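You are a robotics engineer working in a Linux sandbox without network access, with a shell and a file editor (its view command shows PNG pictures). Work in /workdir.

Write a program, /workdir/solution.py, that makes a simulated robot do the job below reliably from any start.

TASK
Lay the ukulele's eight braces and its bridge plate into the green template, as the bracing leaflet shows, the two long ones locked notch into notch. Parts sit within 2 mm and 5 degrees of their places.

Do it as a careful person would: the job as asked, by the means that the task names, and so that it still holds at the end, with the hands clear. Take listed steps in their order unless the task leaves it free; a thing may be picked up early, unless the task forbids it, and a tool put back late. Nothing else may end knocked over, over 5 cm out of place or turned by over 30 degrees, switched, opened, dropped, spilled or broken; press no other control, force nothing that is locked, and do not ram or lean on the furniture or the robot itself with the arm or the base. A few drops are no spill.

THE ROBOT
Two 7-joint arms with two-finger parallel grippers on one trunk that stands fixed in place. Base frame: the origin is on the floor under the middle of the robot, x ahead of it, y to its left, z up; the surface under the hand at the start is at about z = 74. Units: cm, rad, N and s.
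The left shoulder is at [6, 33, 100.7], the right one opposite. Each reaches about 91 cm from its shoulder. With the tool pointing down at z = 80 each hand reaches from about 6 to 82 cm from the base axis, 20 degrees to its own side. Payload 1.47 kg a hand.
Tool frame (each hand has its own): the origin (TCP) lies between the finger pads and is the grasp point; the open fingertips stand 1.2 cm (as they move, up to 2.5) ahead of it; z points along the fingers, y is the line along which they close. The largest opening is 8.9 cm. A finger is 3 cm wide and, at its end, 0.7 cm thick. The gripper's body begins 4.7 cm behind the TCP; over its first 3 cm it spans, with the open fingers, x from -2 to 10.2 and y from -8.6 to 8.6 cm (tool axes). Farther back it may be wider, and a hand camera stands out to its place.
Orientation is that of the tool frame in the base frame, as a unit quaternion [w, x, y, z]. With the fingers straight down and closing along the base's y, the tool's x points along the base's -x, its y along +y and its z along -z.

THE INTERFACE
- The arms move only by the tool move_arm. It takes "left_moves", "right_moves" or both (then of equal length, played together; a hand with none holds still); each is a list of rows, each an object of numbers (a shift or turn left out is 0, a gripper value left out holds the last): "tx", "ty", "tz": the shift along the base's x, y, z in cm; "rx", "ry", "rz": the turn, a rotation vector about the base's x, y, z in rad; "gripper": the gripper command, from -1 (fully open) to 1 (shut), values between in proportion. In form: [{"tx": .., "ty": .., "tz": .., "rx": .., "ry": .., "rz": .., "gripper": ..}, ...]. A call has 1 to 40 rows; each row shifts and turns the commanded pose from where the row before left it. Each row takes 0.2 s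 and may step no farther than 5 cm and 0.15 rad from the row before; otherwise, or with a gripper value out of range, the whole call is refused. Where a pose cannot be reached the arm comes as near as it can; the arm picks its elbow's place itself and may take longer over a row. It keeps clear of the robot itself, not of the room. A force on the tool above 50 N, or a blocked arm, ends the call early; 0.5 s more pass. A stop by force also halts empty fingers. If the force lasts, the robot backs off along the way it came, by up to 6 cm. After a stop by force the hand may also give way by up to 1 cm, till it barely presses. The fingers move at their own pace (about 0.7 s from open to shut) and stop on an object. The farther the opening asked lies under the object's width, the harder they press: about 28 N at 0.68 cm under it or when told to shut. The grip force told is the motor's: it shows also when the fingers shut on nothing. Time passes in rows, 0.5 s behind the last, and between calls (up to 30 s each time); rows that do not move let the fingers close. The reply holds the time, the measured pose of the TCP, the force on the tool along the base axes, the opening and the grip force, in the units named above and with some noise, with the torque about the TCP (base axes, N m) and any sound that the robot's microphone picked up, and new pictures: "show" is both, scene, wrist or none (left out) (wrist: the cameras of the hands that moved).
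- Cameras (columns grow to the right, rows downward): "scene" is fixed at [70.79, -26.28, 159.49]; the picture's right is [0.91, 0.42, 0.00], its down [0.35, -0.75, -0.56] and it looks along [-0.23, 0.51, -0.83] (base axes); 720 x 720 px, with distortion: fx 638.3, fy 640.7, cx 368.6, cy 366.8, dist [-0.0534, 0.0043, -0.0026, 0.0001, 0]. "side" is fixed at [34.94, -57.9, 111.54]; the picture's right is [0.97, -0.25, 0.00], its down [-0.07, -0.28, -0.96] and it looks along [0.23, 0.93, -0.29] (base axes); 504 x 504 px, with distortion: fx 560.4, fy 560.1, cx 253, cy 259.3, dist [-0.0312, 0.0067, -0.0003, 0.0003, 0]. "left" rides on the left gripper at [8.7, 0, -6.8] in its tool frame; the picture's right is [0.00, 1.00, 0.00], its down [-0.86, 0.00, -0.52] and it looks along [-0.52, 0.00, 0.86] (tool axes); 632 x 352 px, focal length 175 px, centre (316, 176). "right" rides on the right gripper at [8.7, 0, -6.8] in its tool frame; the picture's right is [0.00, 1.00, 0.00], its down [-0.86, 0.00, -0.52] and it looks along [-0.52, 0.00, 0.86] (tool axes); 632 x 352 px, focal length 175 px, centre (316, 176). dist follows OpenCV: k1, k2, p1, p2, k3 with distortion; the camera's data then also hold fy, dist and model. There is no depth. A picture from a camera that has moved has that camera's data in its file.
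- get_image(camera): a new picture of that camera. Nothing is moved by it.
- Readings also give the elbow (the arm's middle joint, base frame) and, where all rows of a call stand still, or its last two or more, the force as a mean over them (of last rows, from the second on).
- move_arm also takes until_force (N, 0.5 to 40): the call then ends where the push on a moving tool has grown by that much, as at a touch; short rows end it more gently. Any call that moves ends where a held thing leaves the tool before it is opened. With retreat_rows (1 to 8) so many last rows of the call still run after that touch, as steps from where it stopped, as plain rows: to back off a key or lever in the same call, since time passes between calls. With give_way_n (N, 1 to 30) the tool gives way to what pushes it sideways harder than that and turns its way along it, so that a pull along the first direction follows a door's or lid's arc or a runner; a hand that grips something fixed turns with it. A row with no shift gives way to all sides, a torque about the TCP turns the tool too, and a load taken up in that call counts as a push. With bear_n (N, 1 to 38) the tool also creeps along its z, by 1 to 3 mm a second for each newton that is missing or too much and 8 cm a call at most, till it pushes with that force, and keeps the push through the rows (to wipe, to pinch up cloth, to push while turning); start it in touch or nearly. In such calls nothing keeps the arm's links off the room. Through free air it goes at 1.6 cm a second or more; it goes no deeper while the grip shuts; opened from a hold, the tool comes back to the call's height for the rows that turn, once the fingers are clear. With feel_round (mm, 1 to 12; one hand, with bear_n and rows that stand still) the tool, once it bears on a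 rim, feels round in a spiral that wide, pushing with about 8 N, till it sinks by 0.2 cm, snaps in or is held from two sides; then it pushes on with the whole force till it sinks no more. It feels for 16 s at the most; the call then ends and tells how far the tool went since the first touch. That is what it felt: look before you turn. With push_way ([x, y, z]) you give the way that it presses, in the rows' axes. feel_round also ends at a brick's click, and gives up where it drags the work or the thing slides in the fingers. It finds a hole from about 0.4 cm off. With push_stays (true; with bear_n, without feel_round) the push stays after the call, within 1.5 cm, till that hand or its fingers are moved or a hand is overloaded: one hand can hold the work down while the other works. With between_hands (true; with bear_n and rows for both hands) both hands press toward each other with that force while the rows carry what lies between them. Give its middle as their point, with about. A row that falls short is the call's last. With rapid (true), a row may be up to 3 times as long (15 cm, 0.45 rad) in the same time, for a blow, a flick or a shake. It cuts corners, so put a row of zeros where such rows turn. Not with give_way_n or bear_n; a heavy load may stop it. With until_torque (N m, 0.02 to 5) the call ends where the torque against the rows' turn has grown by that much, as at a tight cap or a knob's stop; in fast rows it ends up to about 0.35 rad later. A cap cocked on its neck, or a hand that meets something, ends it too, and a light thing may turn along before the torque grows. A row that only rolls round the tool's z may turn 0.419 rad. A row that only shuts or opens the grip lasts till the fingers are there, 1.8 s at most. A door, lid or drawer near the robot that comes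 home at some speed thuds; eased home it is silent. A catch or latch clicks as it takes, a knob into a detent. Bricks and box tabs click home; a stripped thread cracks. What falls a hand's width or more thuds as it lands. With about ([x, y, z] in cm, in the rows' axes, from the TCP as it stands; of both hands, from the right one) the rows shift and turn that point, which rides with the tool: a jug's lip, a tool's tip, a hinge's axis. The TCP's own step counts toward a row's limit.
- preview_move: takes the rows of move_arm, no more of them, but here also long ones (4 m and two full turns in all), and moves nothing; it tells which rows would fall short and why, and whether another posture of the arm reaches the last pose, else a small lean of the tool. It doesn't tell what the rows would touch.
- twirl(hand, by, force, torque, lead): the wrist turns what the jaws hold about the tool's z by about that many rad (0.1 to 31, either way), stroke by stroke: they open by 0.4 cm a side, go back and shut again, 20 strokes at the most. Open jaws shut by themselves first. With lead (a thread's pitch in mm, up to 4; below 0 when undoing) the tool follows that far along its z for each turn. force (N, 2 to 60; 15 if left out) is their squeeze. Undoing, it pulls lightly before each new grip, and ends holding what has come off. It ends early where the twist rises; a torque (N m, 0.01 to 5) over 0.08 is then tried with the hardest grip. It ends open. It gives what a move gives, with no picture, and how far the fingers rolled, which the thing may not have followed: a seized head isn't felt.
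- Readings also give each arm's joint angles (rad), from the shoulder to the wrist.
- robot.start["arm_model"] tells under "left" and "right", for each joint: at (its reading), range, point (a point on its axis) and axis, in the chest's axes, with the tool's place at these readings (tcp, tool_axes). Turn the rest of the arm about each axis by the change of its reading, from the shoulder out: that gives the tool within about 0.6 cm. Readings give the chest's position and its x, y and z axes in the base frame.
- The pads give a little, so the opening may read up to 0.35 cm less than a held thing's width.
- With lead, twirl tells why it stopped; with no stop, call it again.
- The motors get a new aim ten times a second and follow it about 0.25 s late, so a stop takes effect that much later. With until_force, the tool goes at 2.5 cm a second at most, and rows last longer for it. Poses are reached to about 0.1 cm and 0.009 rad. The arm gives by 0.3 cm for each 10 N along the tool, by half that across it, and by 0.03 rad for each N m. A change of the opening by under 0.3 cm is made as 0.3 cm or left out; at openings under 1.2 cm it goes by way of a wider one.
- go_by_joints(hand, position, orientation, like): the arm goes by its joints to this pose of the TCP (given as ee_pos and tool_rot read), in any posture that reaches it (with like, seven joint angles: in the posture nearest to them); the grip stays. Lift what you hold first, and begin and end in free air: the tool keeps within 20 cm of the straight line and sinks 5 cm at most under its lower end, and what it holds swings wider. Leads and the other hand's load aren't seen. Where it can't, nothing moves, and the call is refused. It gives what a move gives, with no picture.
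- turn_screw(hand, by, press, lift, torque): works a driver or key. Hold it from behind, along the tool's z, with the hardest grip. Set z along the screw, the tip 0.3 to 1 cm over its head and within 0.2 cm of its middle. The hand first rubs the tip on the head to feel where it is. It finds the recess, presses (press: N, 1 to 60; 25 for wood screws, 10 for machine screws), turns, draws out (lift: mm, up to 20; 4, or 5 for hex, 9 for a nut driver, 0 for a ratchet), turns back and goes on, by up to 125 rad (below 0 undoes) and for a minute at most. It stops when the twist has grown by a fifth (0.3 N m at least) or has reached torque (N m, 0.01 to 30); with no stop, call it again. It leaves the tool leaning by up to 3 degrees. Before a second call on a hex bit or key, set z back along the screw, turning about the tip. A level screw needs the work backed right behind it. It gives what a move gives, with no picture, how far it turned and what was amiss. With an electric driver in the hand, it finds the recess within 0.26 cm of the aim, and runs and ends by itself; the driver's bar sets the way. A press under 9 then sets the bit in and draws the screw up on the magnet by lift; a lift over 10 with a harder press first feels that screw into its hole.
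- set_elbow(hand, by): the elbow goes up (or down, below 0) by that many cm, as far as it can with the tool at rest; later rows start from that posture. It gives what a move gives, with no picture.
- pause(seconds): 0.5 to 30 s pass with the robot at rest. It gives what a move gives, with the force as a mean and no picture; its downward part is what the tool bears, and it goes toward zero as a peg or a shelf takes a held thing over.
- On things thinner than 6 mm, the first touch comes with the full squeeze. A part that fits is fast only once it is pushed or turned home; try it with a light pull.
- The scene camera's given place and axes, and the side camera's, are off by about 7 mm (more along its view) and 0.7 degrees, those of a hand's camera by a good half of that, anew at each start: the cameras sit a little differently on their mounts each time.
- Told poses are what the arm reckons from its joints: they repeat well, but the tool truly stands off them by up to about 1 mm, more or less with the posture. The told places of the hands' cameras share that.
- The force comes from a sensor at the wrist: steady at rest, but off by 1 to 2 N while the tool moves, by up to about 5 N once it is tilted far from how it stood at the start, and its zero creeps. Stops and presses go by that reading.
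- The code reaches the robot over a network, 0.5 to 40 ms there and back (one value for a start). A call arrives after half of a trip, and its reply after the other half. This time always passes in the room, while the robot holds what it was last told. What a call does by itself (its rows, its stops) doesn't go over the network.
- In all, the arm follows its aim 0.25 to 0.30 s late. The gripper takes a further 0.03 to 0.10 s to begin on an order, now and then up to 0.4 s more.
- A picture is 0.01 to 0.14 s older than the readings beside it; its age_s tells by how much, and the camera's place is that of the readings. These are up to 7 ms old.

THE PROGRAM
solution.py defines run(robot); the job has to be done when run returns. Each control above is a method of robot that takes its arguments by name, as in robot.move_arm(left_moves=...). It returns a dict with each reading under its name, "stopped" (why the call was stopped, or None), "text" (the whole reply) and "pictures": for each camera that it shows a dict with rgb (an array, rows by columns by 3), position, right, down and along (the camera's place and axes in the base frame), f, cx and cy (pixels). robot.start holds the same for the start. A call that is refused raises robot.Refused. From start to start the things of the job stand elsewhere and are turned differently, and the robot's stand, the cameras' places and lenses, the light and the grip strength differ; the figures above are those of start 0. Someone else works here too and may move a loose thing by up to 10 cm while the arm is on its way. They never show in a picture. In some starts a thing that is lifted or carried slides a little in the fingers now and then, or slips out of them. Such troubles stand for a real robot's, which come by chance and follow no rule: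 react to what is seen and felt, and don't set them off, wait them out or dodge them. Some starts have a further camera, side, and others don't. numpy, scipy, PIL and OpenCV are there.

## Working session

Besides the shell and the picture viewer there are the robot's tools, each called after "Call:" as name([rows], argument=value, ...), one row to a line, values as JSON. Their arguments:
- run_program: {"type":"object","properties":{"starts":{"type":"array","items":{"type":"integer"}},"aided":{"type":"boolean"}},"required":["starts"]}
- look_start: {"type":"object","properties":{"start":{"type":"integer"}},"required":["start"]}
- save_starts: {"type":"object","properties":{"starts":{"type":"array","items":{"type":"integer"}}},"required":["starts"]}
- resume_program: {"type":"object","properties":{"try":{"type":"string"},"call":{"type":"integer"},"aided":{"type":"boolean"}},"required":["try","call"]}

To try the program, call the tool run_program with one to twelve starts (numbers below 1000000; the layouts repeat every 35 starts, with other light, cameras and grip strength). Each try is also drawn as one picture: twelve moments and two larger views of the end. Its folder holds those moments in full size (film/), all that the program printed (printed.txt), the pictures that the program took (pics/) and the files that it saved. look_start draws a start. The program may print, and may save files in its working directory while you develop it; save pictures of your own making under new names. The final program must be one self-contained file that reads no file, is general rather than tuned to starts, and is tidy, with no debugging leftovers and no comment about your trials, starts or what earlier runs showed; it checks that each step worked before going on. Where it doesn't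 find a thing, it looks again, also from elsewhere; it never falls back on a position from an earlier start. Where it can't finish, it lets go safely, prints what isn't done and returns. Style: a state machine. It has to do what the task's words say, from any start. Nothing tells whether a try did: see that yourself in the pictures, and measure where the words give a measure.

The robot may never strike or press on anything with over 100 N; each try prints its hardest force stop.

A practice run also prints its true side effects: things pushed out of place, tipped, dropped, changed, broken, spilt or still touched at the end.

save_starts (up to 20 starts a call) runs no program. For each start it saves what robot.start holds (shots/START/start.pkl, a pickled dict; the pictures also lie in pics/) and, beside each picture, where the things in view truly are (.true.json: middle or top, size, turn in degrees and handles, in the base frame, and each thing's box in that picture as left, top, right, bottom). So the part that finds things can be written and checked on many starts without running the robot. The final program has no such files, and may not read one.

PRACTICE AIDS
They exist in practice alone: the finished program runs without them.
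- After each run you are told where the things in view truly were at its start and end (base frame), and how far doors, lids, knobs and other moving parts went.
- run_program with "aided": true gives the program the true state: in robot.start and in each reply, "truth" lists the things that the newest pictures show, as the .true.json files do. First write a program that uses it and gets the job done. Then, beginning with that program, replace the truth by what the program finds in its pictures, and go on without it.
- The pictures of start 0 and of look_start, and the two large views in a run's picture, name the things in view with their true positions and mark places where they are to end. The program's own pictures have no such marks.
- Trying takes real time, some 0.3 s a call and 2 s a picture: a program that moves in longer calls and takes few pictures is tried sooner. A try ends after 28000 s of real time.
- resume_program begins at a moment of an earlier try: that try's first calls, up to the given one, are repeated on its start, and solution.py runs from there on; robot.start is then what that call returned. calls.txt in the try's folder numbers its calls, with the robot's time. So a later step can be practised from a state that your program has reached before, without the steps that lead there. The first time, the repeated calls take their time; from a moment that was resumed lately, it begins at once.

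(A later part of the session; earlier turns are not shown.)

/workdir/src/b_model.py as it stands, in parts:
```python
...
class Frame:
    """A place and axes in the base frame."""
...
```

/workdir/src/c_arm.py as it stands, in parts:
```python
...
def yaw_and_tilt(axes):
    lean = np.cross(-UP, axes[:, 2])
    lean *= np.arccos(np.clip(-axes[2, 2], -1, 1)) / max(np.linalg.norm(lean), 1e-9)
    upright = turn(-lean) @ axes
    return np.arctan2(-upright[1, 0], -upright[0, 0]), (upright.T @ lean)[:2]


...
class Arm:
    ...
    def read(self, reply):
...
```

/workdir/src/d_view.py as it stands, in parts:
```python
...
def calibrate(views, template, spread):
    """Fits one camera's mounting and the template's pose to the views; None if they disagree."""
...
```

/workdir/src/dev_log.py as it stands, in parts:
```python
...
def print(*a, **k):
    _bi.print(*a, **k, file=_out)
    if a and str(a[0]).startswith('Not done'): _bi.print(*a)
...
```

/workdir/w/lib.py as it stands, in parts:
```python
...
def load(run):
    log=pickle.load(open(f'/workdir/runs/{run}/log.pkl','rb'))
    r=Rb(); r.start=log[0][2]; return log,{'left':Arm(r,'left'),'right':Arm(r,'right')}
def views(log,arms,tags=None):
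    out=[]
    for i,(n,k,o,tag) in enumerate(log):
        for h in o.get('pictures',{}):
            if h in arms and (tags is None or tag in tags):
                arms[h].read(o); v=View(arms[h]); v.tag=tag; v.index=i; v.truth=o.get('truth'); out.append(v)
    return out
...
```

Call:
run_program(starts=[140,141,142,143,144,145,147,148,149,151,152,154], aided=true)

```text
start 140: the program ran to its end; ended at 743 s after 383 calls; force stops 0; side effects: none; picture: runs/046_start140/film.png
truly, at the start (base frame, cm): lower cross brace middle [50.7, 55.6, 74.7], turned 6.0 degrees; upper cross brace middle [69.0, 44.9, 74.7], turned -3.0 degrees; transverse bar middle [60.4, 49.0, 74.8], turned 0.0 degrees; neck brace middle [40.0, 49.5, 74.4], turned -17.0 degrees; long tone bar middle [55.4, -1.1, 74.6], turned -124.0 degrees; short tone bar middle [38.3, 18.7, 74.6], turned 118.0 degrees; finger brace middle [62.7, -5.4, 74.5], turned 99.0 degrees; finger brace middle [63.7, 1.9, 74.5], turned 72.0 degrees; bridge plate middle [68.6, -4.2, 75.0], turned 2.0 degrees; white plug middle [52.0, -18.4, 74.5], turned 90.0 degrees; white plug middle [52.0, -22.6, 74.5], turned 90.0 degrees; yellow plug middle [48.9, -32.0, 74.5], turned 0.0 degrees; white lead middle [62.0, -20.5, 74.2]; yellow plug middle [53.1, -32.0, 74.5], turned 0.0 degrees; plate rest middle [68.6, -4.2, 74.4], turned -88.0 degrees
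truly, at the end (base frame, cm): lower cross brace middle [63.4, 24.2, 76.6], turned -45.0 degrees; upper cross brace middle [60.6, 24.2, 76.6], turned -135.0 degrees; transverse bar middle [62.1, 36.7, 76.6], turned 0.0 degrees; neck brace middle [62.1, 39.4, 76.2], turned 0.0 degrees; long tone bar middle [61.7, 14.7, 76.5], turned -14.0 degrees; short tone bar middle [61.5, 11.3, 76.4], turned 166.0 degrees; finger brace middle [54.6, 21.8, 76.4], turned 135.0 degrees; finger brace middle [69.4, 21.8, 76.4], turned -135.0 degrees; bridge plate middle [62.0, 19.9, 76.1], turned -90.0 degrees; yellow lead middle [51.0, -41.0, 74.2]; yellow plug middle [48.9, -32.0, 74.5], turned 0.0 degrees; yellow plug middle [53.1, -32.0, 74.5], turned 0.0 degrees; white plug middle [52.0, -22.6, 74.5], turned 90.0 degrees; white plug middle [52.0, -18.4, 74.5], turned 90.0 degrees; bracing leaflet middle [86.8, 21.2, 87.3], turned -88.0 degrees; white lead middle [62.0, -20.5, 74.2]

start 141: the program ran to its end; ended at 540 s after 271 calls; force stops 0; side effects: none; picture: runs/046_start141/film.png
truly, at the start (base frame, cm): lower cross brace middle [66.9, 58.4, 74.7], turned 2.0 degrees; upper cross brace middle [60.4, 55.0, 74.7], turned 2.0 degrees; transverse bar middle [56.6, 51.8, 74.8], turned -3.0 degrees; neck brace middle [61.6, 47.5, 74.4], turned -9.0 degrees; long tone bar middle [74.4, -10.1, 74.6], turned 85.0 degrees; short tone bar middle [36.6, 5.1, 74.6], turned -138.0 degrees; finger brace middle [36.3, 17.3, 74.5], turned 21.0 degrees; finger brace middle [47.0, -8.8, 74.5], turned 41.0 degrees; bridge plate middle [57.3, -6.6, 75.0], turned -1.0 degrees; plate rest middle [57.3, -6.6, 74.4], turned -91.0 degrees; white plug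 middle [52.0, -18.4, 74.5], turned 90.0 degrees; white plug middle [52.0, -22.6, 74.5], turned 90.0 degrees; white lead middle [62.0, -20.5, 74.2]; yellow plug middle [48.9, -32.0, 74.5], turned 0.0 degrees; yellow plug middle [53.1, -32.0, 74.5], turned 0.0 degrees
truly, at the end (base frame, cm): lower cross brace middle [63.4, 24.3, 76.6], turned -45.0 degrees; upper cross brace middle [60.5, 24.2, 76.6], turned -135.0 degrees; transverse bar middle [62.1, 36.7, 76.6], turned 0.0 degrees; neck brace middle [62.1, 39.4, 76.2], turned 0.0 degrees; long tone bar middle [61.7, 14.7, 76.5], turned 166.0 degrees; short tone bar middle [61.5, 11.3, 76.4], turned -14.0 degrees; finger brace middle [69.4, 21.8, 76.4], turned -135.0 degrees; finger brace middle [54.6, 21.9, 76.4], turned 136.0 degrees; bridge plate middle [62.0, 19.9, 76.1], turned -90.0 degrees; yellow lead middle [51.0, -41.0, 74.2]; yellow plug middle [48.9, -32.0, 74.5], turned 0.0 degrees; yellow plug middle [53.1, -32.0, 74.5], turned 0.0 degrees; white plug middle [52.0, -22.6, 74.5], turned 90.0 degrees; white plug middle [52.0, -18.4, 74.5], turned 90.0 degrees; bracing leaflet middle [87.2, 25.7, 87.3], turned -88.0 degrees; white lead middle [62.0, -20.5, 74.2]

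start 142: the program ran to its end; ended at 577 s after 300 calls; force stops 0; side effects: none; picture: runs/046_start142/film.png
truly, at the start (base frame, cm): lower cross brace middle [67.2, 58.9, 74.7], turned 8.0 degrees; upper cross brace middle [52.4, 55.0, 74.7], turned 0.0 degrees; transverse bar middle [60.4, 50.7, 74.8], turned 3.0 degrees; neck brace middle [50.6, 45.6, 74.4], turned 11.0 degrees; long tone bar middle [48.4, -0.4, 74.6], turned -9.0 degrees; short tone bar middle [55.9, -6.2, 74.6], turned -167.0 degrees; finger brace middle [57.5, 4.6, 74.5], turned 12.0 degrees; finger brace middle [73.6, -14.8, 74.5], turned 53.0 degrees; bridge plate middle [68.4, -0.5, 75.0], turned -2.0 degrees; white plug middle [52.0, -18.4, 74.5], turned 90.0 degrees; white plug middle [52.0, -22.6, 74.5], turned 90.0 degrees; white lead middle [62.0, -20.5, 74.2]; plate rest middle [68.4, -0.5, 74.4], turned -92.0 degrees; yellow plug middle [48.9, -32.0, 74.5], turned 0.0 degrees; yellow plug middle [53.1, -32.0, 74.5], turned 0.0 degrees
truly, at the end (base frame, cm): lower cross brace middle [63.4, 24.2, 76.6], turned -45.0 degrees; upper cross brace middle [60.6, 24.2, 76.6], turned -135.0 degrees; transverse bar middle [62.1, 36.7, 76.6], turned 0.0 degrees; neck brace middle [62.1, 39.4, 76.2], turned 0.0 degrees; long tone bar middle [61.7, 14.7, 76.5], turned -14.0 degrees; short tone bar middle [61.5, 11.3, 76.4], turned -14.0 degrees; finger brace middle [69.4, 21.9, 76.4], turned 45.0 degrees; finger brace middle [54.6, 21.8, 76.4], turned 135.0 degrees; bridge plate middle [61.9, 19.9, 76.1], turned -90.0 degrees; yellow lead middle [51.0, -41.0, 74.2]; yellow plug middle [48.9, -32.0, 74.5], turned 0.0 degrees; yellow plug middle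 [53.1, -32.0, 74.5], turned 0.0 degrees; white plug middle [52.0, -22.6, 74.5], turned 90.0 degrees; white plug middle [52.0, -18.4, 74.5], turned 90.0 degrees; bracing leaflet middle [86.6, 24.9, 87.3], turned -88.0 degrees; white lead middle [62.0, -20.5, 74.2]

start 143: the program ran to its end; ended at 571 s after 292 calls; force stops 0; side effects: none; picture: runs/046_start143/film.png
truly, at the start (base frame, cm): lower cross brace middle [60.6, 57.2, 74.7], turned -2.0 degrees; upper cross brace middle [59.8, 53.9, 74.7], turned 3.0 degrees; transverse bar middle [59.0, 47.2, 74.8], turned -5.0 degrees; neck brace middle [59.5, 61.0, 74.4], turned 1.0 degrees; long tone bar middle [38.6, 8.3, 74.6], turned -92.0 degrees; short tone bar middle [70.6, 1.4, 74.6], turned 130.0 degrees; finger brace middle [53.0, 1.1, 74.5], turned 106.0 degrees; finger brace middle [60.2, 2.4, 74.5], turned 99.0 degrees; bridge plate middle [64.5, -9.0, 75.0], turned 0.0 degrees; white plug middle [52.0, -18.4, 74.5], turned 90.0 degrees; white plug middle [52.0, -22.6, 74.5], turned 90.0 degrees; plate rest middle [64.5, -9.0, 74.4], turned -90.0 degrees; white lead middle [62.0, -20.4, 74.2]; yellow plug middle [48.9, -31.9, 74.5], turned 0.0 degrees; yellow plug middle [53.1, -31.9, 74.5], turned 0.0 degrees
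truly, at the end (base frame, cm): lower cross brace middle [63.4, 24.3, 76.6], turned -45.0 degrees; upper cross brace middle [60.5, 24.2, 76.6], turned -135.0 degrees; transverse bar middle [62.0, 36.8, 76.6], turned 0.0 degrees; neck brace middle [62.1, 39.5, 76.2], turned -180.0 degrees; long tone bar middle [61.7, 14.8, 76.5], turned -14.0 degrees; short tone bar middle [61.5, 11.3, 76.4], turned 166.0 degrees; finger brace middle [69.4, 21.8, 76.4], turned -135.0 degrees; finger brace middle [54.6, 21.9, 76.4], turned 135.0 degrees; bridge plate middle [62.1, 19.9, 76.1], turned -90.0 degrees; yellow lead middle [51.1, -41.0, 74.2]; yellow plug middle [48.9, -31.9, 74.5], turned 0.0 degrees; yellow plug middle [53.1, -31.9, 74.5], turned 0.0 degrees; white plug middle [52.0, -22.6, 74.5], turned 90.0 degrees; white plug middle [52.0, -18.4, 74.5], turned 90.0 degrees; bracing leaflet middle [87.7, 24.8, 87.3], turned -91.0 degrees; white lead middle [62.0, -20.4, 74.2]

start 144: the program ran to its end; ended at 508 s after 268 calls; force stops 0; side effects: none; picture: runs/046_start144/film.png
truly, at the start (base frame, cm): lower cross brace middle [57.7, 60.1, 74.7], turned 0.0 degrees; upper cross brace middle [60.3, 54.1, 74.7], turned 0.0 degrees; transverse bar middle [62.2, 50.0, 74.8], turned -2.0 degrees; neck brace middle [54.4, 45.9, 74.4], turned 0.0 degrees; long tone bar middle [50.9, 1.1, 74.6], turned -20.0 degrees; short tone bar middle [44.4, 20.7, 74.6], turned 100.0 degrees; finger brace middle [63.9, -2.2, 74.5], turned 67.0 degrees; finger brace middle [52.3, -9.4, 74.5], turned -100.0 degrees; bridge plate middle [71.3, -2.8, 75.0], turned -8.0 degrees; white plug middle [52.0, -18.4, 74.5], turned 90.0 degrees; white plug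 middle [52.0, -22.6, 74.5], turned 90.0 degrees; white lead middle [62.0, -20.5, 74.2]; plate rest middle [71.3, -2.8, 74.4], turned -98.0 degrees; yellow plug middle [48.9, -32.0, 74.5], turned 0.0 degrees; yellow plug middle [53.1, -32.0, 74.5], turned 0.0 degrees
truly, at the end (base frame, cm): lower cross brace middle [63.4, 24.2, 76.6], turned -45.0 degrees; upper cross brace middle [60.6, 24.2, 76.6], turned -135.0 degrees; transverse bar middle [62.0, 36.7, 76.6], turned 0.0 degrees; neck brace middle [62.1, 39.4, 76.2], turned 0.0 degrees; long tone bar middle [61.7, 14.7, 76.5], turned -14.0 degrees; short tone bar middle [61.5, 11.3, 76.4], turned 166.0 degrees; finger brace middle [54.5, 21.9, 76.4], turned 135.0 degrees; finger brace middle [69.4, 21.9, 76.4], turned 45.0 degrees; bridge plate middle [62.0, 19.9, 76.1], turned -90.0 degrees; yellow lead middle [51.0, -41.0, 74.2]; yellow plug middle [48.9, -32.0, 74.5], turned 0.0 degrees; yellow plug middle [53.1, -32.0, 74.5], turned 0.0 degrees; white plug middle [52.0, -22.6, 74.5], turned 90.0 degrees; white plug middle [52.0, -18.4, 74.5], turned 90.0 degrees; bracing leaflet middle [86.5, 19.0, 87.3], turned -89.0 degrees; white lead middle [62.0, -20.5, 74.2]

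start 145: the program ran to its end; ended at 502 s after 268 calls; force stops 0; side effects: none; picture: runs/046_start145/film.png
truly, at the start (base frame, cm): lower cross brace middle [68.6, 59.4, 74.7], turned -10.0 degrees; upper cross brace middle [62.9, 53.9, 74.7], turned 1.0 degrees; transverse bar middle [61.0, 50.7, 74.8], turned 0.0 degrees; neck brace middle [67.5, 46.4, 74.4], turned -17.0 degrees; long tone bar middle [38.3, 11.6, 74.6], turned -3.0 degrees; short tone bar middle [34.8, -6.0, 74.6], turned 156.0 degrees; finger brace middle [54.5, -2.2, 74.5], turned -68.0 degrees; finger brace middle [53.3, -8.3, 74.5], turned -25.0 degrees; bridge plate middle [72.9, -5.8, 75.0], turned 31.0 degrees; white plug middle [52.0, -18.4, 74.5], turned 90.0 degrees; white plug middle [52.0, -22.6, 74.5], turned 90.0 degrees; white lead middle [62.0, -20.4, 74.2]; plate rest middle [72.9, -5.8, 74.4], turned -59.0 degrees; yellow plug middle [48.9, -31.9, 74.5], turned 0.0 degrees; yellow plug middle [53.1, -31.9, 74.5], turned 0.0 degrees
truly, at the end (base frame, cm): lower cross brace middle [63.4, 24.3, 76.6], turned -45.0 degrees; upper cross brace middle [60.5, 24.2, 76.6], turned -135.0 degrees; transverse bar middle [62.0, 36.7, 76.6], turned 0.0 degrees; neck brace middle [62.0, 39.4, 76.2], turned 0.0 degrees; long tone bar middle [61.6, 14.7, 76.5], turned -14.0 degrees; short tone bar middle [61.5, 11.3, 76.4], turned 166.0 degrees; finger brace middle [69.4, 21.9, 76.4], turned 46.0 degrees; finger brace middle [54.5, 22.0, 76.4], turned -45.0 degrees; bridge plate middle [62.0, 19.9, 76.1], turned -90.0 degrees; yellow lead middle [51.1, -41.0, 74.2]; yellow plug middle [48.9, -31.9, 74.5], turned 0.0 degrees; yellow plug middle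 [53.1, -31.9, 74.5], turned 0.0 degrees; white plug middle [52.0, -22.6, 74.5], turned 90.0 degrees; white plug middle [52.0, -18.4, 74.5], turned 90.0 degrees; bracing leaflet middle [87.7, 24.0, 87.3], turned -91.0 degrees; white lead middle [62.0, -20.4, 74.2]

start 147: the program ran to its end; ended at 444 s after 238 calls; force stops 0; side effects: none; picture: runs/046_start147/film.png
truly, at the start (base frame, cm): lower cross brace middle [65.0, 62.6, 74.7], turned 179.0 degrees; upper cross brace middle [52.0, 59.6, 74.7], turned 180.0 degrees; transverse bar middle [40.5, 43.8, 74.8], turned 37.0 degrees; neck brace middle [58.7, 52.6, 74.4], turned -27.0 degrees; long tone bar middle [38.8, 8.6, 74.6], turned -27.0 degrees; short tone bar middle [74.0, -0.3, 74.6], turned 140.0 degrees; finger brace middle [49.4, 7.8, 74.5], turned 108.0 degrees; finger brace middle [51.3, 2.9, 74.5], turned 158.0 degrees; bridge plate middle [64.9, 3.9, 75.0], turned -3.0 degrees; white plug middle [52.0, -13.4, 74.5], turned 90.0 degrees; plate rest middle [64.9, 3.9, 74.4], turned -93.0 degrees; white plug middle [52.0, -17.6, 74.5], turned 90.0 degrees; white lead middle [62.0, -15.5, 74.2]; yellow plug middle [48.9, -27.0, 74.5], turned 0.0 degrees
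truly, at the end (base frame, cm): lower cross brace middle [63.4, 29.2, 76.6], turned -45.0 degrees; upper cross brace middle [60.6, 29.2, 76.6], turned -135.0 degrees; transverse bar middle [62.1, 41.7, 76.6], turned 0.0 degrees; neck brace middle [62.1, 44.4, 76.2], turned 0.0 degrees; long tone bar middle [61.7, 19.7, 76.5], turned -14.0 degrees; short tone bar middle [61.5, 16.3, 76.4], turned 166.0 degrees; finger brace middle [69.5, 26.9, 76.4], turned -135.0 degrees; finger brace middle [54.6, 26.8, 76.4], turned 135.0 degrees; bridge plate middle [61.9, 24.9, 76.1], turned -89.0 degrees; yellow lead middle [51.0, -36.0, 74.2]; yellow plug middle [48.9, -27.0, 74.5], turned 0.0 degrees; yellow plug middle [53.1, -27.0, 74.5], turned 0.0 degrees; white plug middle [52.0, -17.6, 74.5], turned 90.0 degrees; bracing leaflet middle [86.1, 27.5, 87.3], turned -91.0 degrees; white plug middle [52.0, -13.4, 74.5], turned 90.0 degrees; white lead middle [62.0, -15.5, 74.2]

start 148: the program ran to its end; ended at 543 s after 284 calls; force stops 0; side effects: none; picture: runs/046_start148/film.png
truly, at the start (base frame, cm): lower cross brace middle [49.8, 57.5, 74.7], turned -2.0 degrees; upper cross brace middle [63.7, 53.9, 74.7], turned -2.0 degrees; transverse bar middle [60.9, 50.5, 74.8], turned -1.0 degrees; neck brace middle [67.0, 45.4, 74.4], turned -1.0 degrees; long tone bar middle [70.0, -2.3, 74.6], turned -89.0 degrees; short tone bar middle [53.5, -2.8, 74.6], turned -166.0 degrees; finger brace middle [63.1, 0.0, 74.5], turned -34.0 degrees; finger brace middle [57.4, 4.5, 74.5], turned -11.0 degrees; bridge plate middle [64.4, -9.4, 75.0], turned -22.0 degrees; white plug middle [52.0, -18.4, 74.5], turned 90.0 degrees; white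 plug middle [52.0, -22.6, 74.5], turned 90.0 degrees; plate rest middle [64.4, -9.4, 74.4], turned -112.0 degrees; white lead middle [62.0, -20.4, 74.2]; yellow plug middle [48.9, -31.9, 74.5], turned 0.0 degrees; yellow plug middle [53.1, -31.9, 74.5], turned 0.0 degrees; yellow lead middle [51.1, -41.0, 74.2]
truly, at the end (base frame, cm): lower cross brace middle [63.4, 24.2, 76.6], turned -45.0 degrees; upper cross brace middle [60.5, 24.2, 76.6], turned -135.0 degrees; transverse bar middle [62.0, 36.7, 76.6], turned 0.0 degrees; neck brace middle [62.0, 39.4, 76.2], turned 0.0 degrees; long tone bar middle [61.7, 14.7, 76.5], turned -14.0 degrees; short tone bar middle [61.5, 11.3, 76.4], turned -14.0 degrees; finger brace middle [54.6, 21.9, 76.4], turned -45.0 degrees; finger brace middle [69.4, 21.9, 76.4], turned 45.0 degrees; bridge plate middle [62.0, 19.9, 76.1], turned -90.0 degrees; yellow lead middle [51.1, -41.0, 74.2]; yellow plug middle [48.9, -31.9, 74.5], turned 0.0 degrees; yellow plug middle [53.1, -31.9, 74.5], turned 0.0 degrees; white plug middle [52.0, -22.6, 74.5], turned 90.0 degrees; white plug middle [52.0, -18.4, 74.5], turned 90.0 degrees; bracing leaflet middle [87.6, 29.8, 87.3], turned -90.0 degrees; white lead middle [62.0, -20.4, 74.2]

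start 149: the program ran to its end; ended at 629 s after 322 calls; force stops 0; side effects: none; picture: runs/046_start149/film.png
truly, at the start (base frame, cm): lower cross brace middle [70.9, 61.2, 74.7], turned -176.0 degrees; upper cross brace middle [60.6, 54.1, 74.7], turned -4.0 degrees; transverse bar middle [58.1, 50.5, 74.8], turned -4.0 degrees; neck brace middle [59.9, 46.2, 74.4], turned -10.0 degrees; long tone bar middle [40.2, 0.3, 74.6], turned 94.0 degrees; short tone bar middle [64.6, -4.5, 74.6], turned -87.0 degrees; finger brace middle [55.5, -9.8, 74.5], turned 42.0 degrees; finger brace middle [74.9, -2.1, 74.5], turned 169.0 degrees; bridge plate middle [80.9, -2.8, 75.0], turned -13.0 degrees; white plug middle [52.0, -18.4, 74.5], turned 90.0 degrees; white plug middle [52.0, -22.6, 74.5], turned 90.0 degrees; white lead middle [62.0, -20.5, 74.2]; yellow plug middle [48.9, -32.0, 74.5], turned 0.0 degrees; yellow plug middle [53.1, -32.0, 74.5], turned 0.0 degrees; plate rest middle [80.9, -2.8, 74.4], turned -103.0 degrees
truly, at the end (base frame, cm): lower cross brace middle [63.4, 24.2, 76.6], turned -45.0 degrees; upper cross brace middle [60.6, 24.2, 76.6], turned -135.0 degrees; transverse bar middle [62.1, 36.7, 76.6], turned 0.0 degrees; neck brace middle [62.0, 39.4, 76.2], turned 0.0 degrees; long tone bar middle [61.7, 14.7, 76.5], turned 166.0 degrees; short tone bar middle [61.5, 11.3, 76.4], turned -14.0 degrees; finger brace middle [69.4, 21.8, 76.4], turned -135.0 degrees; finger brace middle [54.6, 21.9, 76.4], turned -45.0 degrees; bridge plate middle [62.0, 19.9, 76.1], turned -90.0 degrees; yellow lead middle [51.0, -41.0, 74.2]; yellow plug middle [48.9, -32.0, 74.5], turned 0.0 degrees; yellow plug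 middle [53.1, -32.0, 74.5], turned 0.0 degrees; white plug middle [52.0, -22.6, 74.5], turned 90.0 degrees; bracing leaflet middle [86.0, 25.9, 87.3], turned -89.0 degrees; white plug middle [52.0, -18.4, 74.5], turned 90.0 degrees; white lead middle [62.0, -20.5, 74.2]

start 151: the program ran to its end; ended at 503 s after 261 calls; force stops 0; side effects: none; picture: runs/046_start151/film.png
truly, at the start (base frame, cm): lower cross brace middle [67.1, 62.8, 74.7], turned 0.0 degrees; upper cross brace middle [62.3, 59.2, 74.7], turned -4.0 degrees; transverse bar middle [53.8, 55.1, 74.8], turned 3.0 degrees; neck brace middle [60.6, 65.9, 74.4], turned -174.0 degrees; long tone bar middle [55.4, 7.7, 74.6], turned 16.0 degrees; short tone bar middle [41.9, 3.3, 74.6], turned -131.0 degrees; finger brace middle [56.3, -6.9, 74.5], turned 134.0 degrees; finger brace middle [44.8, 28.8, 74.5], turned 161.0 degrees; bridge plate middle [69.0, 2.7, 75.0], turned 28.0 degrees; white plug middle [52.0, -13.4, 74.5], turned 90.0 degrees; white plug middle [52.0, -17.6, 74.5], turned 90.0 degrees; yellow plug middle [48.9, -26.9, 74.5], turned 0.0 degrees; white lead middle [62.0, -15.4, 74.2]; yellow plug middle [53.1, -26.9, 74.5], turned 0.0 degrees; plate rest middle [69.0, 2.7, 74.4], turned -62.0 degrees
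truly, at the end (base frame, cm): lower cross brace middle [63.4, 29.2, 76.6], turned -45.0 degrees; upper cross brace middle [60.6, 29.2, 76.6], turned -135.0 degrees; transverse bar middle [62.1, 41.8, 76.6], turned 0.0 degrees; neck brace middle [62.0, 44.4, 76.2], turned 180.0 degrees; long tone bar middle [61.7, 19.7, 76.5], turned 166.0 degrees; short tone bar middle [61.5, 16.3, 76.4], turned -14.0 degrees; finger brace middle [54.6, 26.9, 76.4], turned 135.0 degrees; finger brace middle [69.4, 26.8, 76.4], turned -135.0 degrees; bridge plate middle [61.9, 24.9, 76.1], turned -90.0 degrees; yellow lead middle [51.1, -36.0, 74.2]; yellow plug middle [48.9, -26.9, 74.5], turned 0.0 degrees; yellow plug middle [53.1, -26.9, 74.5], turned 0.0 degrees; white plug middle [52.0, -17.6, 74.5], turned 90.0 degrees; bracing leaflet middle [85.6, 21.5, 87.3], turned -90.0 degrees; white plug middle [52.0, -13.4, 74.5], turned 90.0 degrees; white lead middle [62.0, -15.4, 74.2]

start 152: the program ran to its end; ended at 571 s after 306 calls; force stops 0; side effects: none; picture: runs/046_start152/film.png
truly, at the start (base frame, cm): lower cross brace middle [64.2, 59.5, 74.7], turned 3.0 degrees; upper cross brace middle [64.5, 54.9, 74.7], turned -7.0 degrees; transverse bar middle [60.5, 50.4, 74.8], turned -2.0 degrees; neck brace middle [56.4, 46.4, 74.4], turned 8.0 degrees; long tone bar middle [49.7, -10.5, 74.6], turned -175.0 degrees; short tone bar middle [43.1, 7.4, 74.6], turned 130.0 degrees; finger brace middle [75.3, -7.1, 74.5], turned 25.0 degrees; finger brace middle [65.9, -9.4, 74.5], turned -13.0 degrees; bridge plate middle [57.6, -1.3, 75.0], turned -29.0 degrees; plate rest middle [57.6, -1.3, 74.4], turned -119.0 degrees; white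 plug middle [52.0, -18.4, 74.5], turned 90.0 degrees; white plug middle [52.0, -22.6, 74.5], turned 90.0 degrees; white lead middle [62.0, -20.5, 74.2]; yellow plug middle [48.9, -32.0, 74.5], turned 0.0 degrees; yellow plug middle [53.1, -32.0, 74.5], turned 0.0 degrees; yellow lead middle [51.0, -41.0, 74.2]
truly, at the end (base frame, cm): lower cross brace middle [63.4, 24.2, 76.6], turned -45.0 degrees; upper cross brace middle [60.6, 24.2, 76.6], turned -135.0 degrees; transverse bar middle [62.1, 36.7, 76.6], turned 0.0 degrees; neck brace middle [62.1, 39.4, 76.2], turned 0.0 degrees; long tone bar middle [61.7, 14.7, 76.5], turned -14.0 degrees; short tone bar middle [61.5, 11.3, 76.4], turned 166.0 degrees; finger brace middle [54.6, 21.9, 76.4], turned -45.0 degrees; finger brace middle [69.4, 21.8, 76.4], turned 45.0 degrees; bridge plate middle [61.9, 19.8, 76.1], turned -90.0 degrees; yellow lead middle [51.0, -41.0, 74.2]; yellow plug middle [48.9, -32.0, 74.5], turned 0.0 degrees; yellow plug middle [53.1, -32.0, 74.5], turned 0.0 degrees; white plug middle [52.0, -22.6, 74.5], turned 90.0 degrees; white plug middle [52.0, -18.4, 74.5], turned 90.0 degrees; bracing leaflet middle [87.2, 27.1, 87.3], turned -89.0 degrees; white lead middle [62.0, -20.5, 74.2]

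start 154: the program ran to its end; ended at 544 s after 294 calls; force stops 0; side effects: none; picture: runs/046_start154/film.png
truly, at the start (base frame, cm): lower cross brace middle [59.1, 59.0, 74.7], turned -2.0 degrees; upper cross brace middle [65.3, 54.6, 74.7], turned 4.0 degrees; transverse bar middle [57.7, 50.6, 74.8], turned -2.0 degrees; neck brace middle [66.7, 46.2, 74.4], turned 165.0 degrees; long tone bar middle [50.4, -3.3, 74.6], turned -161.0 degrees; short tone bar middle [44.8, -8.9, 74.6], turned 9.0 degrees; finger brace middle [65.8, -6.1, 74.5], turned -36.0 degrees; finger brace middle [65.2, -10.4, 74.5], turned 142.0 degrees; bridge plate middle [74.7, -4.8, 75.0], turned 30.0 degrees; yellow lead middle [51.1, -41.0, 74.2]; yellow plug middle [48.9, -31.9, 74.5], turned 0.0 degrees; yellow plug middle [53.1, -31.9, 74.5], turned 0.0 degrees; white plug middle [52.0, -22.6, 74.5], turned 90.0 degrees
truly, at the end (base frame, cm): lower cross brace middle [63.4, 24.2, 76.6], turned -45.0 degrees; upper cross brace middle [60.5, 24.2, 76.6], turned -135.0 degrees; transverse bar middle [62.1, 36.8, 76.6], turned 0.0 degrees; neck brace middle [62.0, 39.5, 76.2], turned 180.0 degrees; long tone bar middle [61.6, 14.7, 76.5], turned -14.0 degrees; short tone bar middle [61.4, 11.3, 76.4], turned 166.0 degrees; finger brace middle [69.4, 21.9, 76.4], turned 45.0 degrees; finger brace middle [54.6, 21.9, 76.4], turned 135.0 degrees; bridge plate middle [62.1, 19.9, 76.1], turned -90.0 degrees; yellow lead middle [51.1, -41.0, 74.2]; yellow plug middle [48.9, -31.9, 74.5], turned 0.0 degrees; yellow plug middle [53.1, -31.9, 74.5], turned 0.0 degrees; white plug middle [52.0, -22.6, 74.5], turned 90.0 degrees; bracing leaflet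 middle [86.0, 27.1, 87.3], turned -91.0 degrees; white plug middle [52.0, -18.4, 74.5], turned 90.0 degrees; white lead middle [62.0, -20.4, 74.2]
```

```bash
cd /workdir; python3 w/sum.py 046 24
```

```text
== 046_start140 ALL SEATED
ok STOP 66 align row 4 (left hand): the held thing left the tool
 <drop> 
> 68 examine upper cros POSTURES 0.99 0.46 0.41 0.36 PROP 0.04 0.72 TRUE [69.2, 44.6, 74.7] -3.0 0 F 
 <set_> ok ok ok  <set_> STOP 173 align row 10 (left hand): the held thing left the tool
 <drop> 
> 175 examine bridge pla TRUE [61.7, 2.3, 75.2] -27.0 11 FOUND stray  [61.7  2.3 75.1] 62 11 0.82 
SEEN bridge p 0.1 -0.0 0.0 yaw1 tilt 11; down [0.01 0.1  0.84]  <miss> 
> 190 examine bridge pla POSTURES 0.85 0.30 PROP 1.06 0.79 TRUE [61.7, 2.3, 75.2] -27.0 11 FOUND stray  [61.7  2.3 75.3] 62 12 0.79 
SEEN bridge p 0.0 -0.0 -0.1 yaw1 tilt 11; down [ 0.02 -0.04  0.72]  <miss> 
> 205 examine bridge pla POSTURES 0.90 0.30 PROP 1.01 0.78 TRUE [61.7, 2.3, 75.2] -27.0 11 FOUND stray  [61.7  2.3 75.2] 62 11 0.78 
SEEN bridge p 0.0 -0.0 -0.0 yaw1 tilt 11; down [ 0.02 -0.03  0.82]  <miss> 
> 217 examine bridge pla POSTURES 0.84 0.29 PROP 0.94 0.73 TRUE [61.7, 2.3, 75.2] -27.0 11 FOUND stray  [61.7  2.4 75.1] 62 10 0.73 
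SEEN bridge p -0.0 0.0 0.1 yaw1 tilt 11; down [-0.02  0.17  0.86]  <miss> 
> 228 examine bridge pla POSTURES 0.82 0.29 PROP 0.94 0.78 TRUE [61.7, 2.3, 75.2] -27.0 11 FOUND stray  [61.7  2.3 75.1] 62 11 0.78 
SEEN bridge p -0.0 0.0 0.1 yaw1 tilt 11; down [-0.1  -0.11  0.53]  <miss> 
> 246 examine bridge pla POSTURES 0.86 0.31 PROP 1.04 0.78 TRUE [61.7, 2.3, 75.2] -27.0 11 FOUND stray  [61.7  2.3 75.2] 62 11 0.78 
SEEN bridge p 0.0 -0.0 -0.0 yaw1 tilt 11; down [0.09 0.01 0.43]  <set_> 
> 265 examine bridge pla POSTURES 0.96 0.26 PROP 0.05 0.95 TRUE [48.0, -0.3, 74.2] -59.0 0 F 
ok ok ok ok ok iiiiiiiii
== 046_start141 ALL SEATED
ok ok ok ok ok  <set_> ok ok  <set_> ok ok iiiiiiiii
== 046_start142 ALL SEATED
SEEN lower cr 0.4 -0.0 -0.0 yaw-0 tilt 0; ok ok WRONG WIDTH 0.0
 <miss> 
> 93 examine neck brace POSTURES 1.00 0.51 0.47 0.97 PROP 0.04 1.00 TRUE [41.4, 44.9, 74.4] 11.0 0 F 
ok 
> 122 search None 
> 133 examine transverse POSTURES 1.00 0.49 0.52 0.45 PROP 0.05 1.00 TRUE [60.4, 50.7, 74.8] 3.0 0 F 
ok ok ok ok  <set_> ok  <set_> ok iiiiiiiii
== 046_start143 ALL SEATED
ok ok off [0.8 0.9] 0.18 
> 101 examine neck brace POSTURES 1.00 0.43 0.42 0.95 PROP 0.06 1.00 TRUE [52.6, 59.8, 74.4] 1.0 0 F 
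> 114 drag neck brace N9.3 n7.7 n8.2 DRAG [ 0.1 -3.   0. ] [ 0.2 -2.6 -0.1] [-0.77  2.72  8.2 ]
ok ok  <set_> ok ok ok ok ok iiiiiiiii
== 046_start144 ALL SEATED
<set_> ok ok ok ok SEEN bridge p 0.4 0.1 0.0 yaw-1 tilt 0;  <set_> off [0.5 0.1] 0.91 ok ok ok ok ok iiiiiiiii
== 046_start145 ALL SEATED
<set_> STOP 46 set_aside row 15 (left hand): the arm was blocked (forearm on something outside); the commanded pose is now t
ok A..R -0.13 0.16 0.50 F-1,-0,3 | W-0.18 ok ok ok down [ 0.01  0.03 -0.29]  <set_> ok ok ok ok ok iiiiiiiii
== 046_start147 ALL SEATED
ok ok ok ok ok ok  <set_> ok ok ok iiiiiiiii
== 046_start148 ALL SEATED
ok ok 
> 86 drag neck brace N8.7 n9.3 n8.9 DRAG [2.6 1.4 0. ] [ 2.7  1.3 -0. ] [-3.35 -1.24  8.87]
ok ok  <set_> ok ok ok down [0.03 0.09 1.67]  <miss> 
> 216 examine finger bra POSTURES 1.00 0.74 0.73 0.81 PROP 0.13 1.00 TRUE [63.1, 0.0, 74.5] -34.0 0 TRUE [57.4, 4.5, 74.5] -11.0 0 F F 
 <set_> ok ok iiiiiiiii
== 046_start149 ALL SEATED
SEEN lower cr -0.3 0.0 -0.0 yaw0 tilt 0;  <set_> ok ok ok ok off [-0.5  0.2] 0.5 
> 136 examine bridge pla POSTURES 0.80 0.19 PROP 0.44 0.87 TRUE [80.9, -2.8, 75.0] -13.0 0 F 
off [0.1 0.5] 0.8 down [ 0.02  0.02 -0.22]  <set_> ok ok ok ok off [0.3 0.5] 1.0 SEEN finger b -0.0 -0.8 0.0 yaw-1 tilt 0; STOP 251 take row 2 (right hand): the held thing left the tool
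 <drop> 
> 253 examine finger bra POSTURES 0.72 1.00 0.49 0.77 PROP -0.04 0.73 TRUE [69.4, 21.8, 76.4] -135.0 0 TRUE [74.0, -1.0, 74.3] 156.0 90 FOUND  lying [74.1 -1.3 74.3] 156 0 1.0 
off [0.3 0.6] 1.0 SEEN finger b -0.1 -0.8 0.0 yaw-0 tilt 90;  <set_> off [ 0.5 -0.4] 1.0 SEEN finger b -0.5 -0.3 0.0 yaw-0 tilt 90; 
> 278 hand_over finger bra MET True 0.61 [0.54 0.54 0.19]  <set_> 
> 293 examine finger bra POSTURES 1.00 0.69 0.68 0.72 PROP 0.13 1.00 TRUE [69.4, 21.8, 76.4] -135.0 0 TRUE [44.3, -0.2, 74.5] 0.0 0 F 
ok iiiiiiiii
== 046_start151 ALL SEATED
ok ok 
> 86 drag neck brace N9.2 n8.1 n8.1 DRAG [-0.2 -4.   0. ] [-0.2 -3.8 -0.1] [-1.46  4.26  8.13]
ok ok ok  <drop> 
> 159 examine long tone  POSTURES 0.97 0.48 0.41 0.34 PROP 0.02 0.95 TRUE [55.2, 7.5, 74.6] 16.0 0 F 
ok ok ok ok iiiiiiiii
== 046_start152 ALL SEATED
<set_> ok ok ok ok ok ok ok  <set_> ok SEEN finger b 0.2 0.3 -0.1 yaw-0 tilt 0;  <set_> STOP 241 set_aside row 4 (left hand): the held thing left the tool
 <drop> 
> 243 examine finger bra POSTURES 0.62 0.67 0.42 0.54 PROP 0.11 1.00 TRUE [73.6, -6.4, 74.3] 22.0 90 TRUE [69.4, 21.8, 76.4] 45.0 0 FOUND  lying [73.5 -6.5 74.4] 21 0 1.0 
SEEN finger b 0.0 0.0 -0.1 yaw1 tilt 90; 
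> 254 hand_over finger bra MET True 0.6 [-0.37  0.05 -0.34]  <set_> 
> 275 examine finger bra POSTURES 1.00 0.69 0.69 0.70 PROP 0.13 1.00 TRUE [41.9, -3.3, 74.5] 1.0 0 TRUE [69.4, 21.8, 76.4] 45.0 0 F 
ok iiiiiiiii
== 046_start154 ALL SEATED
ok ok ok ok SEEN bridge p 0.3 -0.1 -0.1 yaw0 tilt 0; down [ 0.12 -0.03 -0.28]  <set_> SEEN bridge p 0.3 -0.0 -0.1 yaw-0 tilt 0; ok ok SEEN short to 0.1 0.3 -0.1 yaw-0 tilt 0; ok  <set_> SEEN finger b 0.1 -0.3 -0.1 yaw0 tilt 0; ok  <set_> STOP 246 set_aside row 1 (right hand): the held thing left the tool
 <drop> 
> 248 examine finger bra POSTURES 1.00 0.72 0.71 0.80 PROP -0.20 0.76 TRUE [69.4, 21.9, 76.4] 45.0 0 TRUE [65.2, -10.4, 74.5] 134.0 0 F 
 <set_> ok iiiiiiiii
```

```bash
cd /workdir; grep -l "arm was blocked" runs/0[234]*/dev.txt | wc -l; ls -d runs/0[234]*/ | wc -l; grep -o "STOP [0-9]* [a-z_]* stopped in row [0-9]* ([a-z]* hand): the arm was blocked ([a-z ]*)" runs/0[234]*/dev.txt | cut -c1-170; cat w/calls.py; python3 w/calls.py 046_start145 40 52
```

```text
3
166
runs/033_start76/dev.txt:STOP 125 press stopped in row 2 (left hand): the arm was blocked (arm near the other arm)
runs/046_start145/dev.txt:STOP 46 set_aside stopped in row 15 (left hand): the arm was blocked (forearm on something outside)
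import pickle,sys,numpy as np
log=pickle.load(open(f'/workdir/runs/{sys.argv[1]}/log.pkl','rb'))
for i in range(int(sys.argv[2]),min(len(log),int(sys.argv[3])+1)):
    n,k,o,t=log[i]; h='right' if ('right_moves' in k or k.get('hand')=='right') else 'left'
    rows=k.get(h+'_moves',[]); d=[round(sum(r.get(a,0) for r in rows),2) for a in('tx','ty','tz')]
    print(i,t,n[:2],h[0],o['time'],d,o[h+'_ee_pos'],'o',o[h+'_opening'],'f',o[h+'_ft_force'],*( [np.round(o[h+'_joint angles'],2).tolist()] if len(sys.argv)>4 else []),(o.get('stopped') or '')[24:70])
40 approach mo l 97.2 [7.66, 10.67, -1.41] [73.8, 57.86, 81.3] o 1.8 f [0.1, -0.3, 0.1] 
41 take mo l 98.3 [0.5, -0.07, -2.07] [74.22, 57.82, 79.18] o 1.8 f [-0.4, -0.3, -0.2] 
42 take mo l 99.9 [0.37, 0.15, -2.37] [74.64, 57.97, 76.82] o 1.8 f [-0.2, 0.1, 0.1] 
43 take mo l 101.2 [0, 0, 0] [74.64, 57.97, 76.84] o 0.71 f [0.1, 0.2, 0.7] 
44 take mo l 102.2 [0.0, 0.0, 2.0] [74.61, 57.99, 78.86] o 0.71 f [-0.3, -0.1, 0.0] 
45 set_aside mo l 110.9 [-28.9, -17.99, 9.27] [45.72, 39.94, 88.12] o 0.68 f [-0.2, -0.2, -0.6] 
46 set_aside mo l 115.7 [0.0, 0.0, 0.0] [45.31, 40.22, 87.74] o 0.68 f [-0.1, -0.2, 0.2] hand): the arm was blocked (forearm on somethi
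47 set_aside mo l 116.5 [0.0, 0.0, 0.0] [45.32, 40.21, 87.74] o 0.71 f [-0.1, -0.2, 0.2] 
48 set_aside go l 118.3 [0, 0, 0] [45.3, 40.23, 87.73] o 0.71 f [-0.1, -0.2, 0.1] 
49 set_aside mo l 119.8 [0.46, 9.26, -8.89] [45.71, 49.51, 78.83] o 0.71 f [-0.2, 0.0, 0.2] 
50 set_aside mo l 121.0 [0.0, 0.0, -1.1] [45.77, 49.46, 77.73] o 0.71 f [-0.3, -0.5, 0.2] 
51 set_aside mo l 123.2 [0.0, 0.0, -1.8] [45.76, 49.5, 76.92] o 0.71 f [-0.2, -0.2, 0.7] and): the force on the tool changed by as much
52 set_aside mo l 124.4 [0, 0, 0] [45.76, 49.5, 76.92] o 1.96 f [-0.2, -0.1, 0.4] 
```

```bash
cd /workdir; cat > w/t31.py <<'E'
exec(open('/workdir/w/lib.py').read())
run=sys.argv[1]
log,A=load(run); S=pickle.load(open(f'/workdir/runs/{run}/snap.pkl','rb')); e=S[max(S)]
print(e['cam'],e['template'][0])
T=Frame(*e['template'])
A['right'].white_balance=e['cam']['right'][1]
V=[v for v in views(log[:60],{'right':A['right']},('measure_right_camera',)) if 'show' in log[v.index][1] and 'right_moves' in log[v.index][1]]
for idx in ([0],[1],[0,1],[0,1,2,3]):
    A['right'].camera_error=np.zeros(6)
    ok=calibrate([V[i] for i in idx],T,[1e-3,1e-3,1e-3,1e-5,1e-5,1e-4]); a=A['right'].camera_error
    print(idx,bool(ok),a[:3],np.degrees(a[3:]))
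for v in V: print(v.index,v.tool.origin,np.degrees(yaw_and_tilt(v.tool.axes)[0]),log[v.index][2]['pictures']['right'].get('age_s'))
E
python3 w/t31.py 046_start149; grep -n "finger" runs/046_start149/dev.txt | cut -c1-300; python3 w/calls.py 046_start149 240 254
```

```text
{'left': (array([ 0.019, -0.451,  0.121, -0.009,  0.008,  0.002]), array([1.055, 0.977, 0.972], dtype=float32)), 'right': (array([-0.347, -0.932, -0.352, -0.017, -0.   , -0.002]), array([1.067, 0.978, 0.961], dtype=float32))} [61.94 25.74 76.25]
[0] True [-0.286 -0.637  0.009] [ 0.196 -0.056  0.126]
[1] True [-0.548 -0.465  0.143] [0.534 0.074 0.125]
[0, 1] True [-0.347 -0.932 -0.352] [-0.955 -0.02  -0.124]
[0, 1, 2, 3] True [-0.486 -0.717 -0.149] [-0.243  0.22   0.077]
25 [53.94  5.87 88.88] -89.91773758841245 0.094
26 [52.38  6.13 86.4 ] -134.95886879420624 0.085
27 [70.5  -6.36 87.88] -159.77519011805904 0.09
28 [52.   -8.19 88.88] -90.24678689561568 0.068
14:off [ 0.1 -0. ] 1.0 SEEN finger b 0.0 -0.0 0.0 yaw0 tilt 0; down [-0.11 -0.04 -0.09] A -0.61 -0.19 0.53 F-0,0,1 | B -0.59 0.08 0.29 F-1,-1,1 | R -0.63 0.09 0.23 F-0,-1,4 | D 0.03 0.07 0.16 F-2,0,1 | R 0.03 0.09 -0.02 F0,-2,7 | PRESS -0.03
15:off [0.3 0.5] 1.0 SEEN finger b -0.0 -0.8 0.0 yaw-1 tilt 0; down [ 0.11 -0.02 -0.03] STOP 251 take stopped in row 2 (right hand): the held thing left the tool; the commanded pose is now the measured one
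17:> 251 dropped finger bra 
18:> 253 examine finger bra POSTURES 0.72 1.00 0.49 0.77 PROP -0.04 0.73 TRUE [69.4, 21.8, 76.4] -135.0 0 TRUE [74.0, -1.0, 74.3] 156.0 90 FOUND  lying [74.1 -1.3 74.3] 156 0 1.0 
19:off [0.3 0.6] 1.0 SEEN finger b -0.1 -0.8 0.0 yaw-0 tilt 90; down [ 0.04  0.06 -0.04] 
20:> 267 set_aside finger bra aside [-0.01 -0.03 -0.  ] off [ 0.5 -0.4] 1.0 SEEN finger b -0.5 -0.3 0.0 yaw-0 tilt 90; down [-0.03 -0.12  0.01] 
21:> 278 hand_over finger bra down [-0.04 -0.05  0.02] MET True 0.61 [0.54 0.54 0.19] time: 562.1
27:> 288 set_aside finger bra aside [-0.04  0.02  0.15] 
28:> 293 examine finger bra POSTURES 1.00 0.69 0.68 0.72 PROP 0.13 1.00 TRUE [69.4, 21.8, 76.4] -135.0 0 TRUE [44.3, -0.2, 74.5] 0.0 0 FOUND   [44.2 -0.2 74.5] -179 0 1.0 
29:off [-0. -0.] 1.0 SEEN finger b -0.1 0.0 0.0 yaw-1 tilt 0; down [-0.01 -0.03 -0.01] A -0.66 -0.14 0.47 F0,1,1 | B -0.64 0.05 0.28 F0,1,0 | R -0.54 0.04 0.22 F-0,0,3 | D 0.05 -0.00 0.14 F-0,1,1 | R 0.08 0.02 -0.05 F-1,0,7 | PRESS -0.05
240 press mo l 461.1 [0.0, 0.0, -1.5] [69.37, 21.95, 79.99] o 0.0 f [0.3, 0.2, 0.6] 
241 press mo l 463.5 [0.0, 0.0, -1.3] [69.38, 21.97, 79.27] o 0.0 f [0.2, 0.3, 1.2] and): the force on the tool changed by as much
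242 press mo l 464.4 [0.0, 0.0, 4.5] [69.35, 21.93, 83.68] o 0.0 f [0.3, 0.4, -0.1] 
243 approach mo l 467.4 [-13.43, 13.79, 8.23] [55.92, 35.76, 92.02] o 0.0 f [0.4, 0.6, 0.3] 
244 approach mo r 468.2 [0.0, 0.0, 0.0] [42.01, -42.02, 95.0] o 3.59 f [-0.1, -0.4, -0.4] 
245 approach go r 469.4 [0, 0, 0] [41.96, -41.98, 94.99] o 3.59 f [0.0, -0.3, -0.5] 
246 approach mo r 475.9 [33.51, 41.42, -14.23] [75.62, -0.56, 80.86] o 4.81 f [0.0, -0.3, -0.4] 
247 take mo r 477.9 [-0.98, -3.41, -1.92] [74.64, -3.98, 79.04] o 4.81 f [0.0, -0.1, -0.4] 
248 take mo r 479.4 [0.13, 0.72, -1.64] [74.75, -3.2, 77.38] o 4.81 f [0.0, -0.4, -0.3] 
249 take mo r 481.6 [0.04, 0.24, -0.85] [74.81, -3.05, 76.63] o 4.81 f [0.1, -0.5, 0.2] hand): the force on the tool changed by as muc
250 take mo r 483.0 [0, 0, 0] [74.82, -3.03, 76.76] o 3.44 f [-0.6, -0.2, 2.0] 
251 take mo r 484.1 [0.0, 0.0, 2.0] [74.84, -3.05, 78.6] o 0.0 f [0.1, -0.6, -1.3] hand): the held thing left the tool; the comma
252 dropped mo r 486.2 [0, 0, 0] [74.84, -3.07, 78.43] o 4.77 f [0.0, -0.4, -0.5] 
253 dropped mo r 487.3 [-0.32, -1.79, 4.12] [74.44, -4.9, 82.57] o 4.77 f [-0.2, 0.0, -1.0] 
254 examine mo r 488.7 [0, 0, 0] [74.45, -4.91, 82.62] o 0.0 f [-0.1, -0.4, -0.5] 
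```

```bash
cd /workdir; python3 - <<'E'
exec(open('/workdir/w/lib.py').read())
log,A=load('046_start145')
S=pickle.load(open('/workdir/runs/046_start145/snap.pkl','rb'));print(S[46]['room'][0])
for i in range(36,52):
    n,k,o,t=log[i]; a=A['left']; a.read(o); y,tl=yaw_and_tilt(a.R)
    rows=k.get('left_moves',[])
    print(i,t,n[:2],len(rows),'rz %.2f'%sum(r.get('rz',0) for r in rows),a.p,'yaw %.0f'%np.degrees(y),np.degrees(tl).round(0),o['left_elbow'],a.joints.round(2))
print(log[46][2]['text'][:900])
E
grep -h "blocked" runs/0[234]*/dev.txt | cut -c1-250 | tail -5
```

```text
63.965289230614786
36 find_notch go 0 rz 0.00 [57.77 40.   88.1 ] yaw -105 [-0. 45.] [18.01, 27.09, 127.31] [ 0.67  0.31 -0.59  2.13 -0.87  0.84  2.06]
37 find_notch mo 7 rz 0.00 [66.15 47.22 78.58] yaw -105 [-0. 45.] [28.41, 25.99, 119.02] [ 0.42  0.75 -0.56  1.82 -0.76  0.59  1.97]
38 approach mo 2 rz 0.00 [66.08 47.24 82.68] yaw -105 [-0. 45.] [26.62, 26.49, 121.2] [ 0.43  0.66 -0.56  1.83 -0.75  0.64  1.91]
39 approach go 0 rz 0.00 [66.09 47.24 82.6 ] yaw -105 [-0. 45.] [26.71, 24.01, 120.09] [ 0.56  0.72 -0.72  1.84 -0.58  0.59  1.81]
40 approach mo 17 rz 1.41 [73.8  57.86 81.3 ] yaw -11 [-5. -8.] [32.61, 38.21, 112.9] [-0.12  0.98 -0.4   1.11  0.4   0.95  2.43]
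41 take mo 2 rz 0.00 [74.22 57.82 79.18] yaw -10 [-5. -8.] [33.2, 38.39, 111.61] [-0.13  1.03 -0.39  1.08  0.4   0.93  2.44]
42 take mo 5 rz 0.00 [74.64 57.97 76.82] yaw -10 [-5. -8.] [33.68, 38.8, 109.9] [-0.14  1.09 -0.38  1.04  0.41  0.91  2.44]
43 take mo 2 rz 0.00 [74.64 57.97 76.84] yaw -10 [-5. -8.] [33.68, 38.8, 109.9] [-0.14  1.09 -0.38  1.04  0.41  0.91  2.44]
44 take mo 2 rz 0.00 [74.61 57.99 78.86] yaw -10 [-5. -8.] [33.4, 38.71, 110.91] [-0.13  1.06 -0.39  1.04  0.41  0.94  2.44]
45 set_aside mo 40 rz -3.28 [45.72 39.94 88.12] yaw 159 [7. 4.] [5.2, 40.19, 129.59] [ 0.83 -0.3  -0.97  2.51 -0.49  0.73 -0.15]
46 set_aside mo 17 rz -1.88 [45.31 40.22 87.74] yaw 70 [ 2. -9.] [5.39, 43.89, 128.4] [ 1.06 -0.41 -1.17  2.49 -0.69  0.84 -1.55]
47 set_aside mo 1 rz 0.00 [45.32 40.21 87.74] yaw 70 [ 2. -9.] [5.39, 43.89, 128.4] [ 1.06 -0.41 -1.17  2.49 -0.69  0.84 -1.55]
48 set_aside go 0 rz 0.00 [45.3  40.23 87.73] yaw 69 [ 2. -9.] [6.11, 34.81, 130.39] [ 0.2  -0.18 -0.34  2.53 -0.28  0.69 -1.86]
49 set_aside mo 4 rz -0.33 [45.71 49.51 78.83] yaw 50 [-0. -8.] [15.59, 34.31, 128.81] [ 0.11  0.17 -0.48  2.5   0.    0.37 -2.62]
50 set_aside mo 3 rz 0.00 [45.77 49.46 77.73] yaw 50 [-0. -8.] [16.71, 34.3, 128.51] [ 0.1   0.2  -0.45  2.5   0.04  0.34 -2.64]
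51 set_aside mo 15 rz 0.00 [45.76 49.5  76.92] yaw 50 [-0. -8.] [17.39, 34.31, 128.19] [ 0.08  0.23 -0.44  2.5   0.06  0.31 -2.66]
time: 115.7
left_ee_pos: [45.31, 40.22, 87.74]
left_tool_rot: [0.073, -0.569, 0.819, 0.028]
left_ft_force: [-0.1, -0.2, 0.2]
left_ft_torque: [0.03, -0.01, 0.0]
left_opening: 0.68
left_grasp_force: 27.9
left_joint angles: [1.058, -0.408, -1.171, 2.491, -0.693, 0.84, -1.548]
left_elbow: [5.39, 43.89, 128.4]
right_ee_pos: [42.0, -41.99, 95.0]
right_tool_rot: [-0.001, 0.706, 0.708, 0.001]
right_ft_force: [-0.3, -0.3, -0.5]
right_ft_torque: [0.03, -0.04, 0.0]
right_opening: 0.0
right_grasp_force: 22.5
right_joint angles: [-0.108, -0.314, -0.129, 2.409, -0.042, 1.045, -1.782]
right_elbow: [1.8, -33.21, 130.19]
left joints allow a turn about the tool's z of: [1.745, -4.887]
the left forearm leant on something, up to 80 N
chest position: [-0.02, -0.02, 100.69]
chest axes: [[1.0, 0.0, 0.0], [0.0, 1.0, 0.0001], [0.0, -0.0001, 1.0]]
hardest press of base, trunk or arm so far: 80 N
stops so far: 1
s
off [-0.1  0.1] 0.93 SEEN lower cr 0.1 -0.0 -0.1 yaw-1 tilt 0; STOP 38 take stopped in row 2 (left hand): the arm was blocked; the commanded pose is now the measured one
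STOP 44 approach stopped in row 18 (left hand): the arm was blocked; the commanded pose is now the measured one
STOP 125 press stopped in row 2 (left hand): the arm was blocked (arm near the other arm); the commanded pose is now the meas
> 44 set_aside lower cros STOP 46 set_aside stopped in row 15 (left hand): the arm was blocked (forearm on something outside); the commanded pose is now t
```

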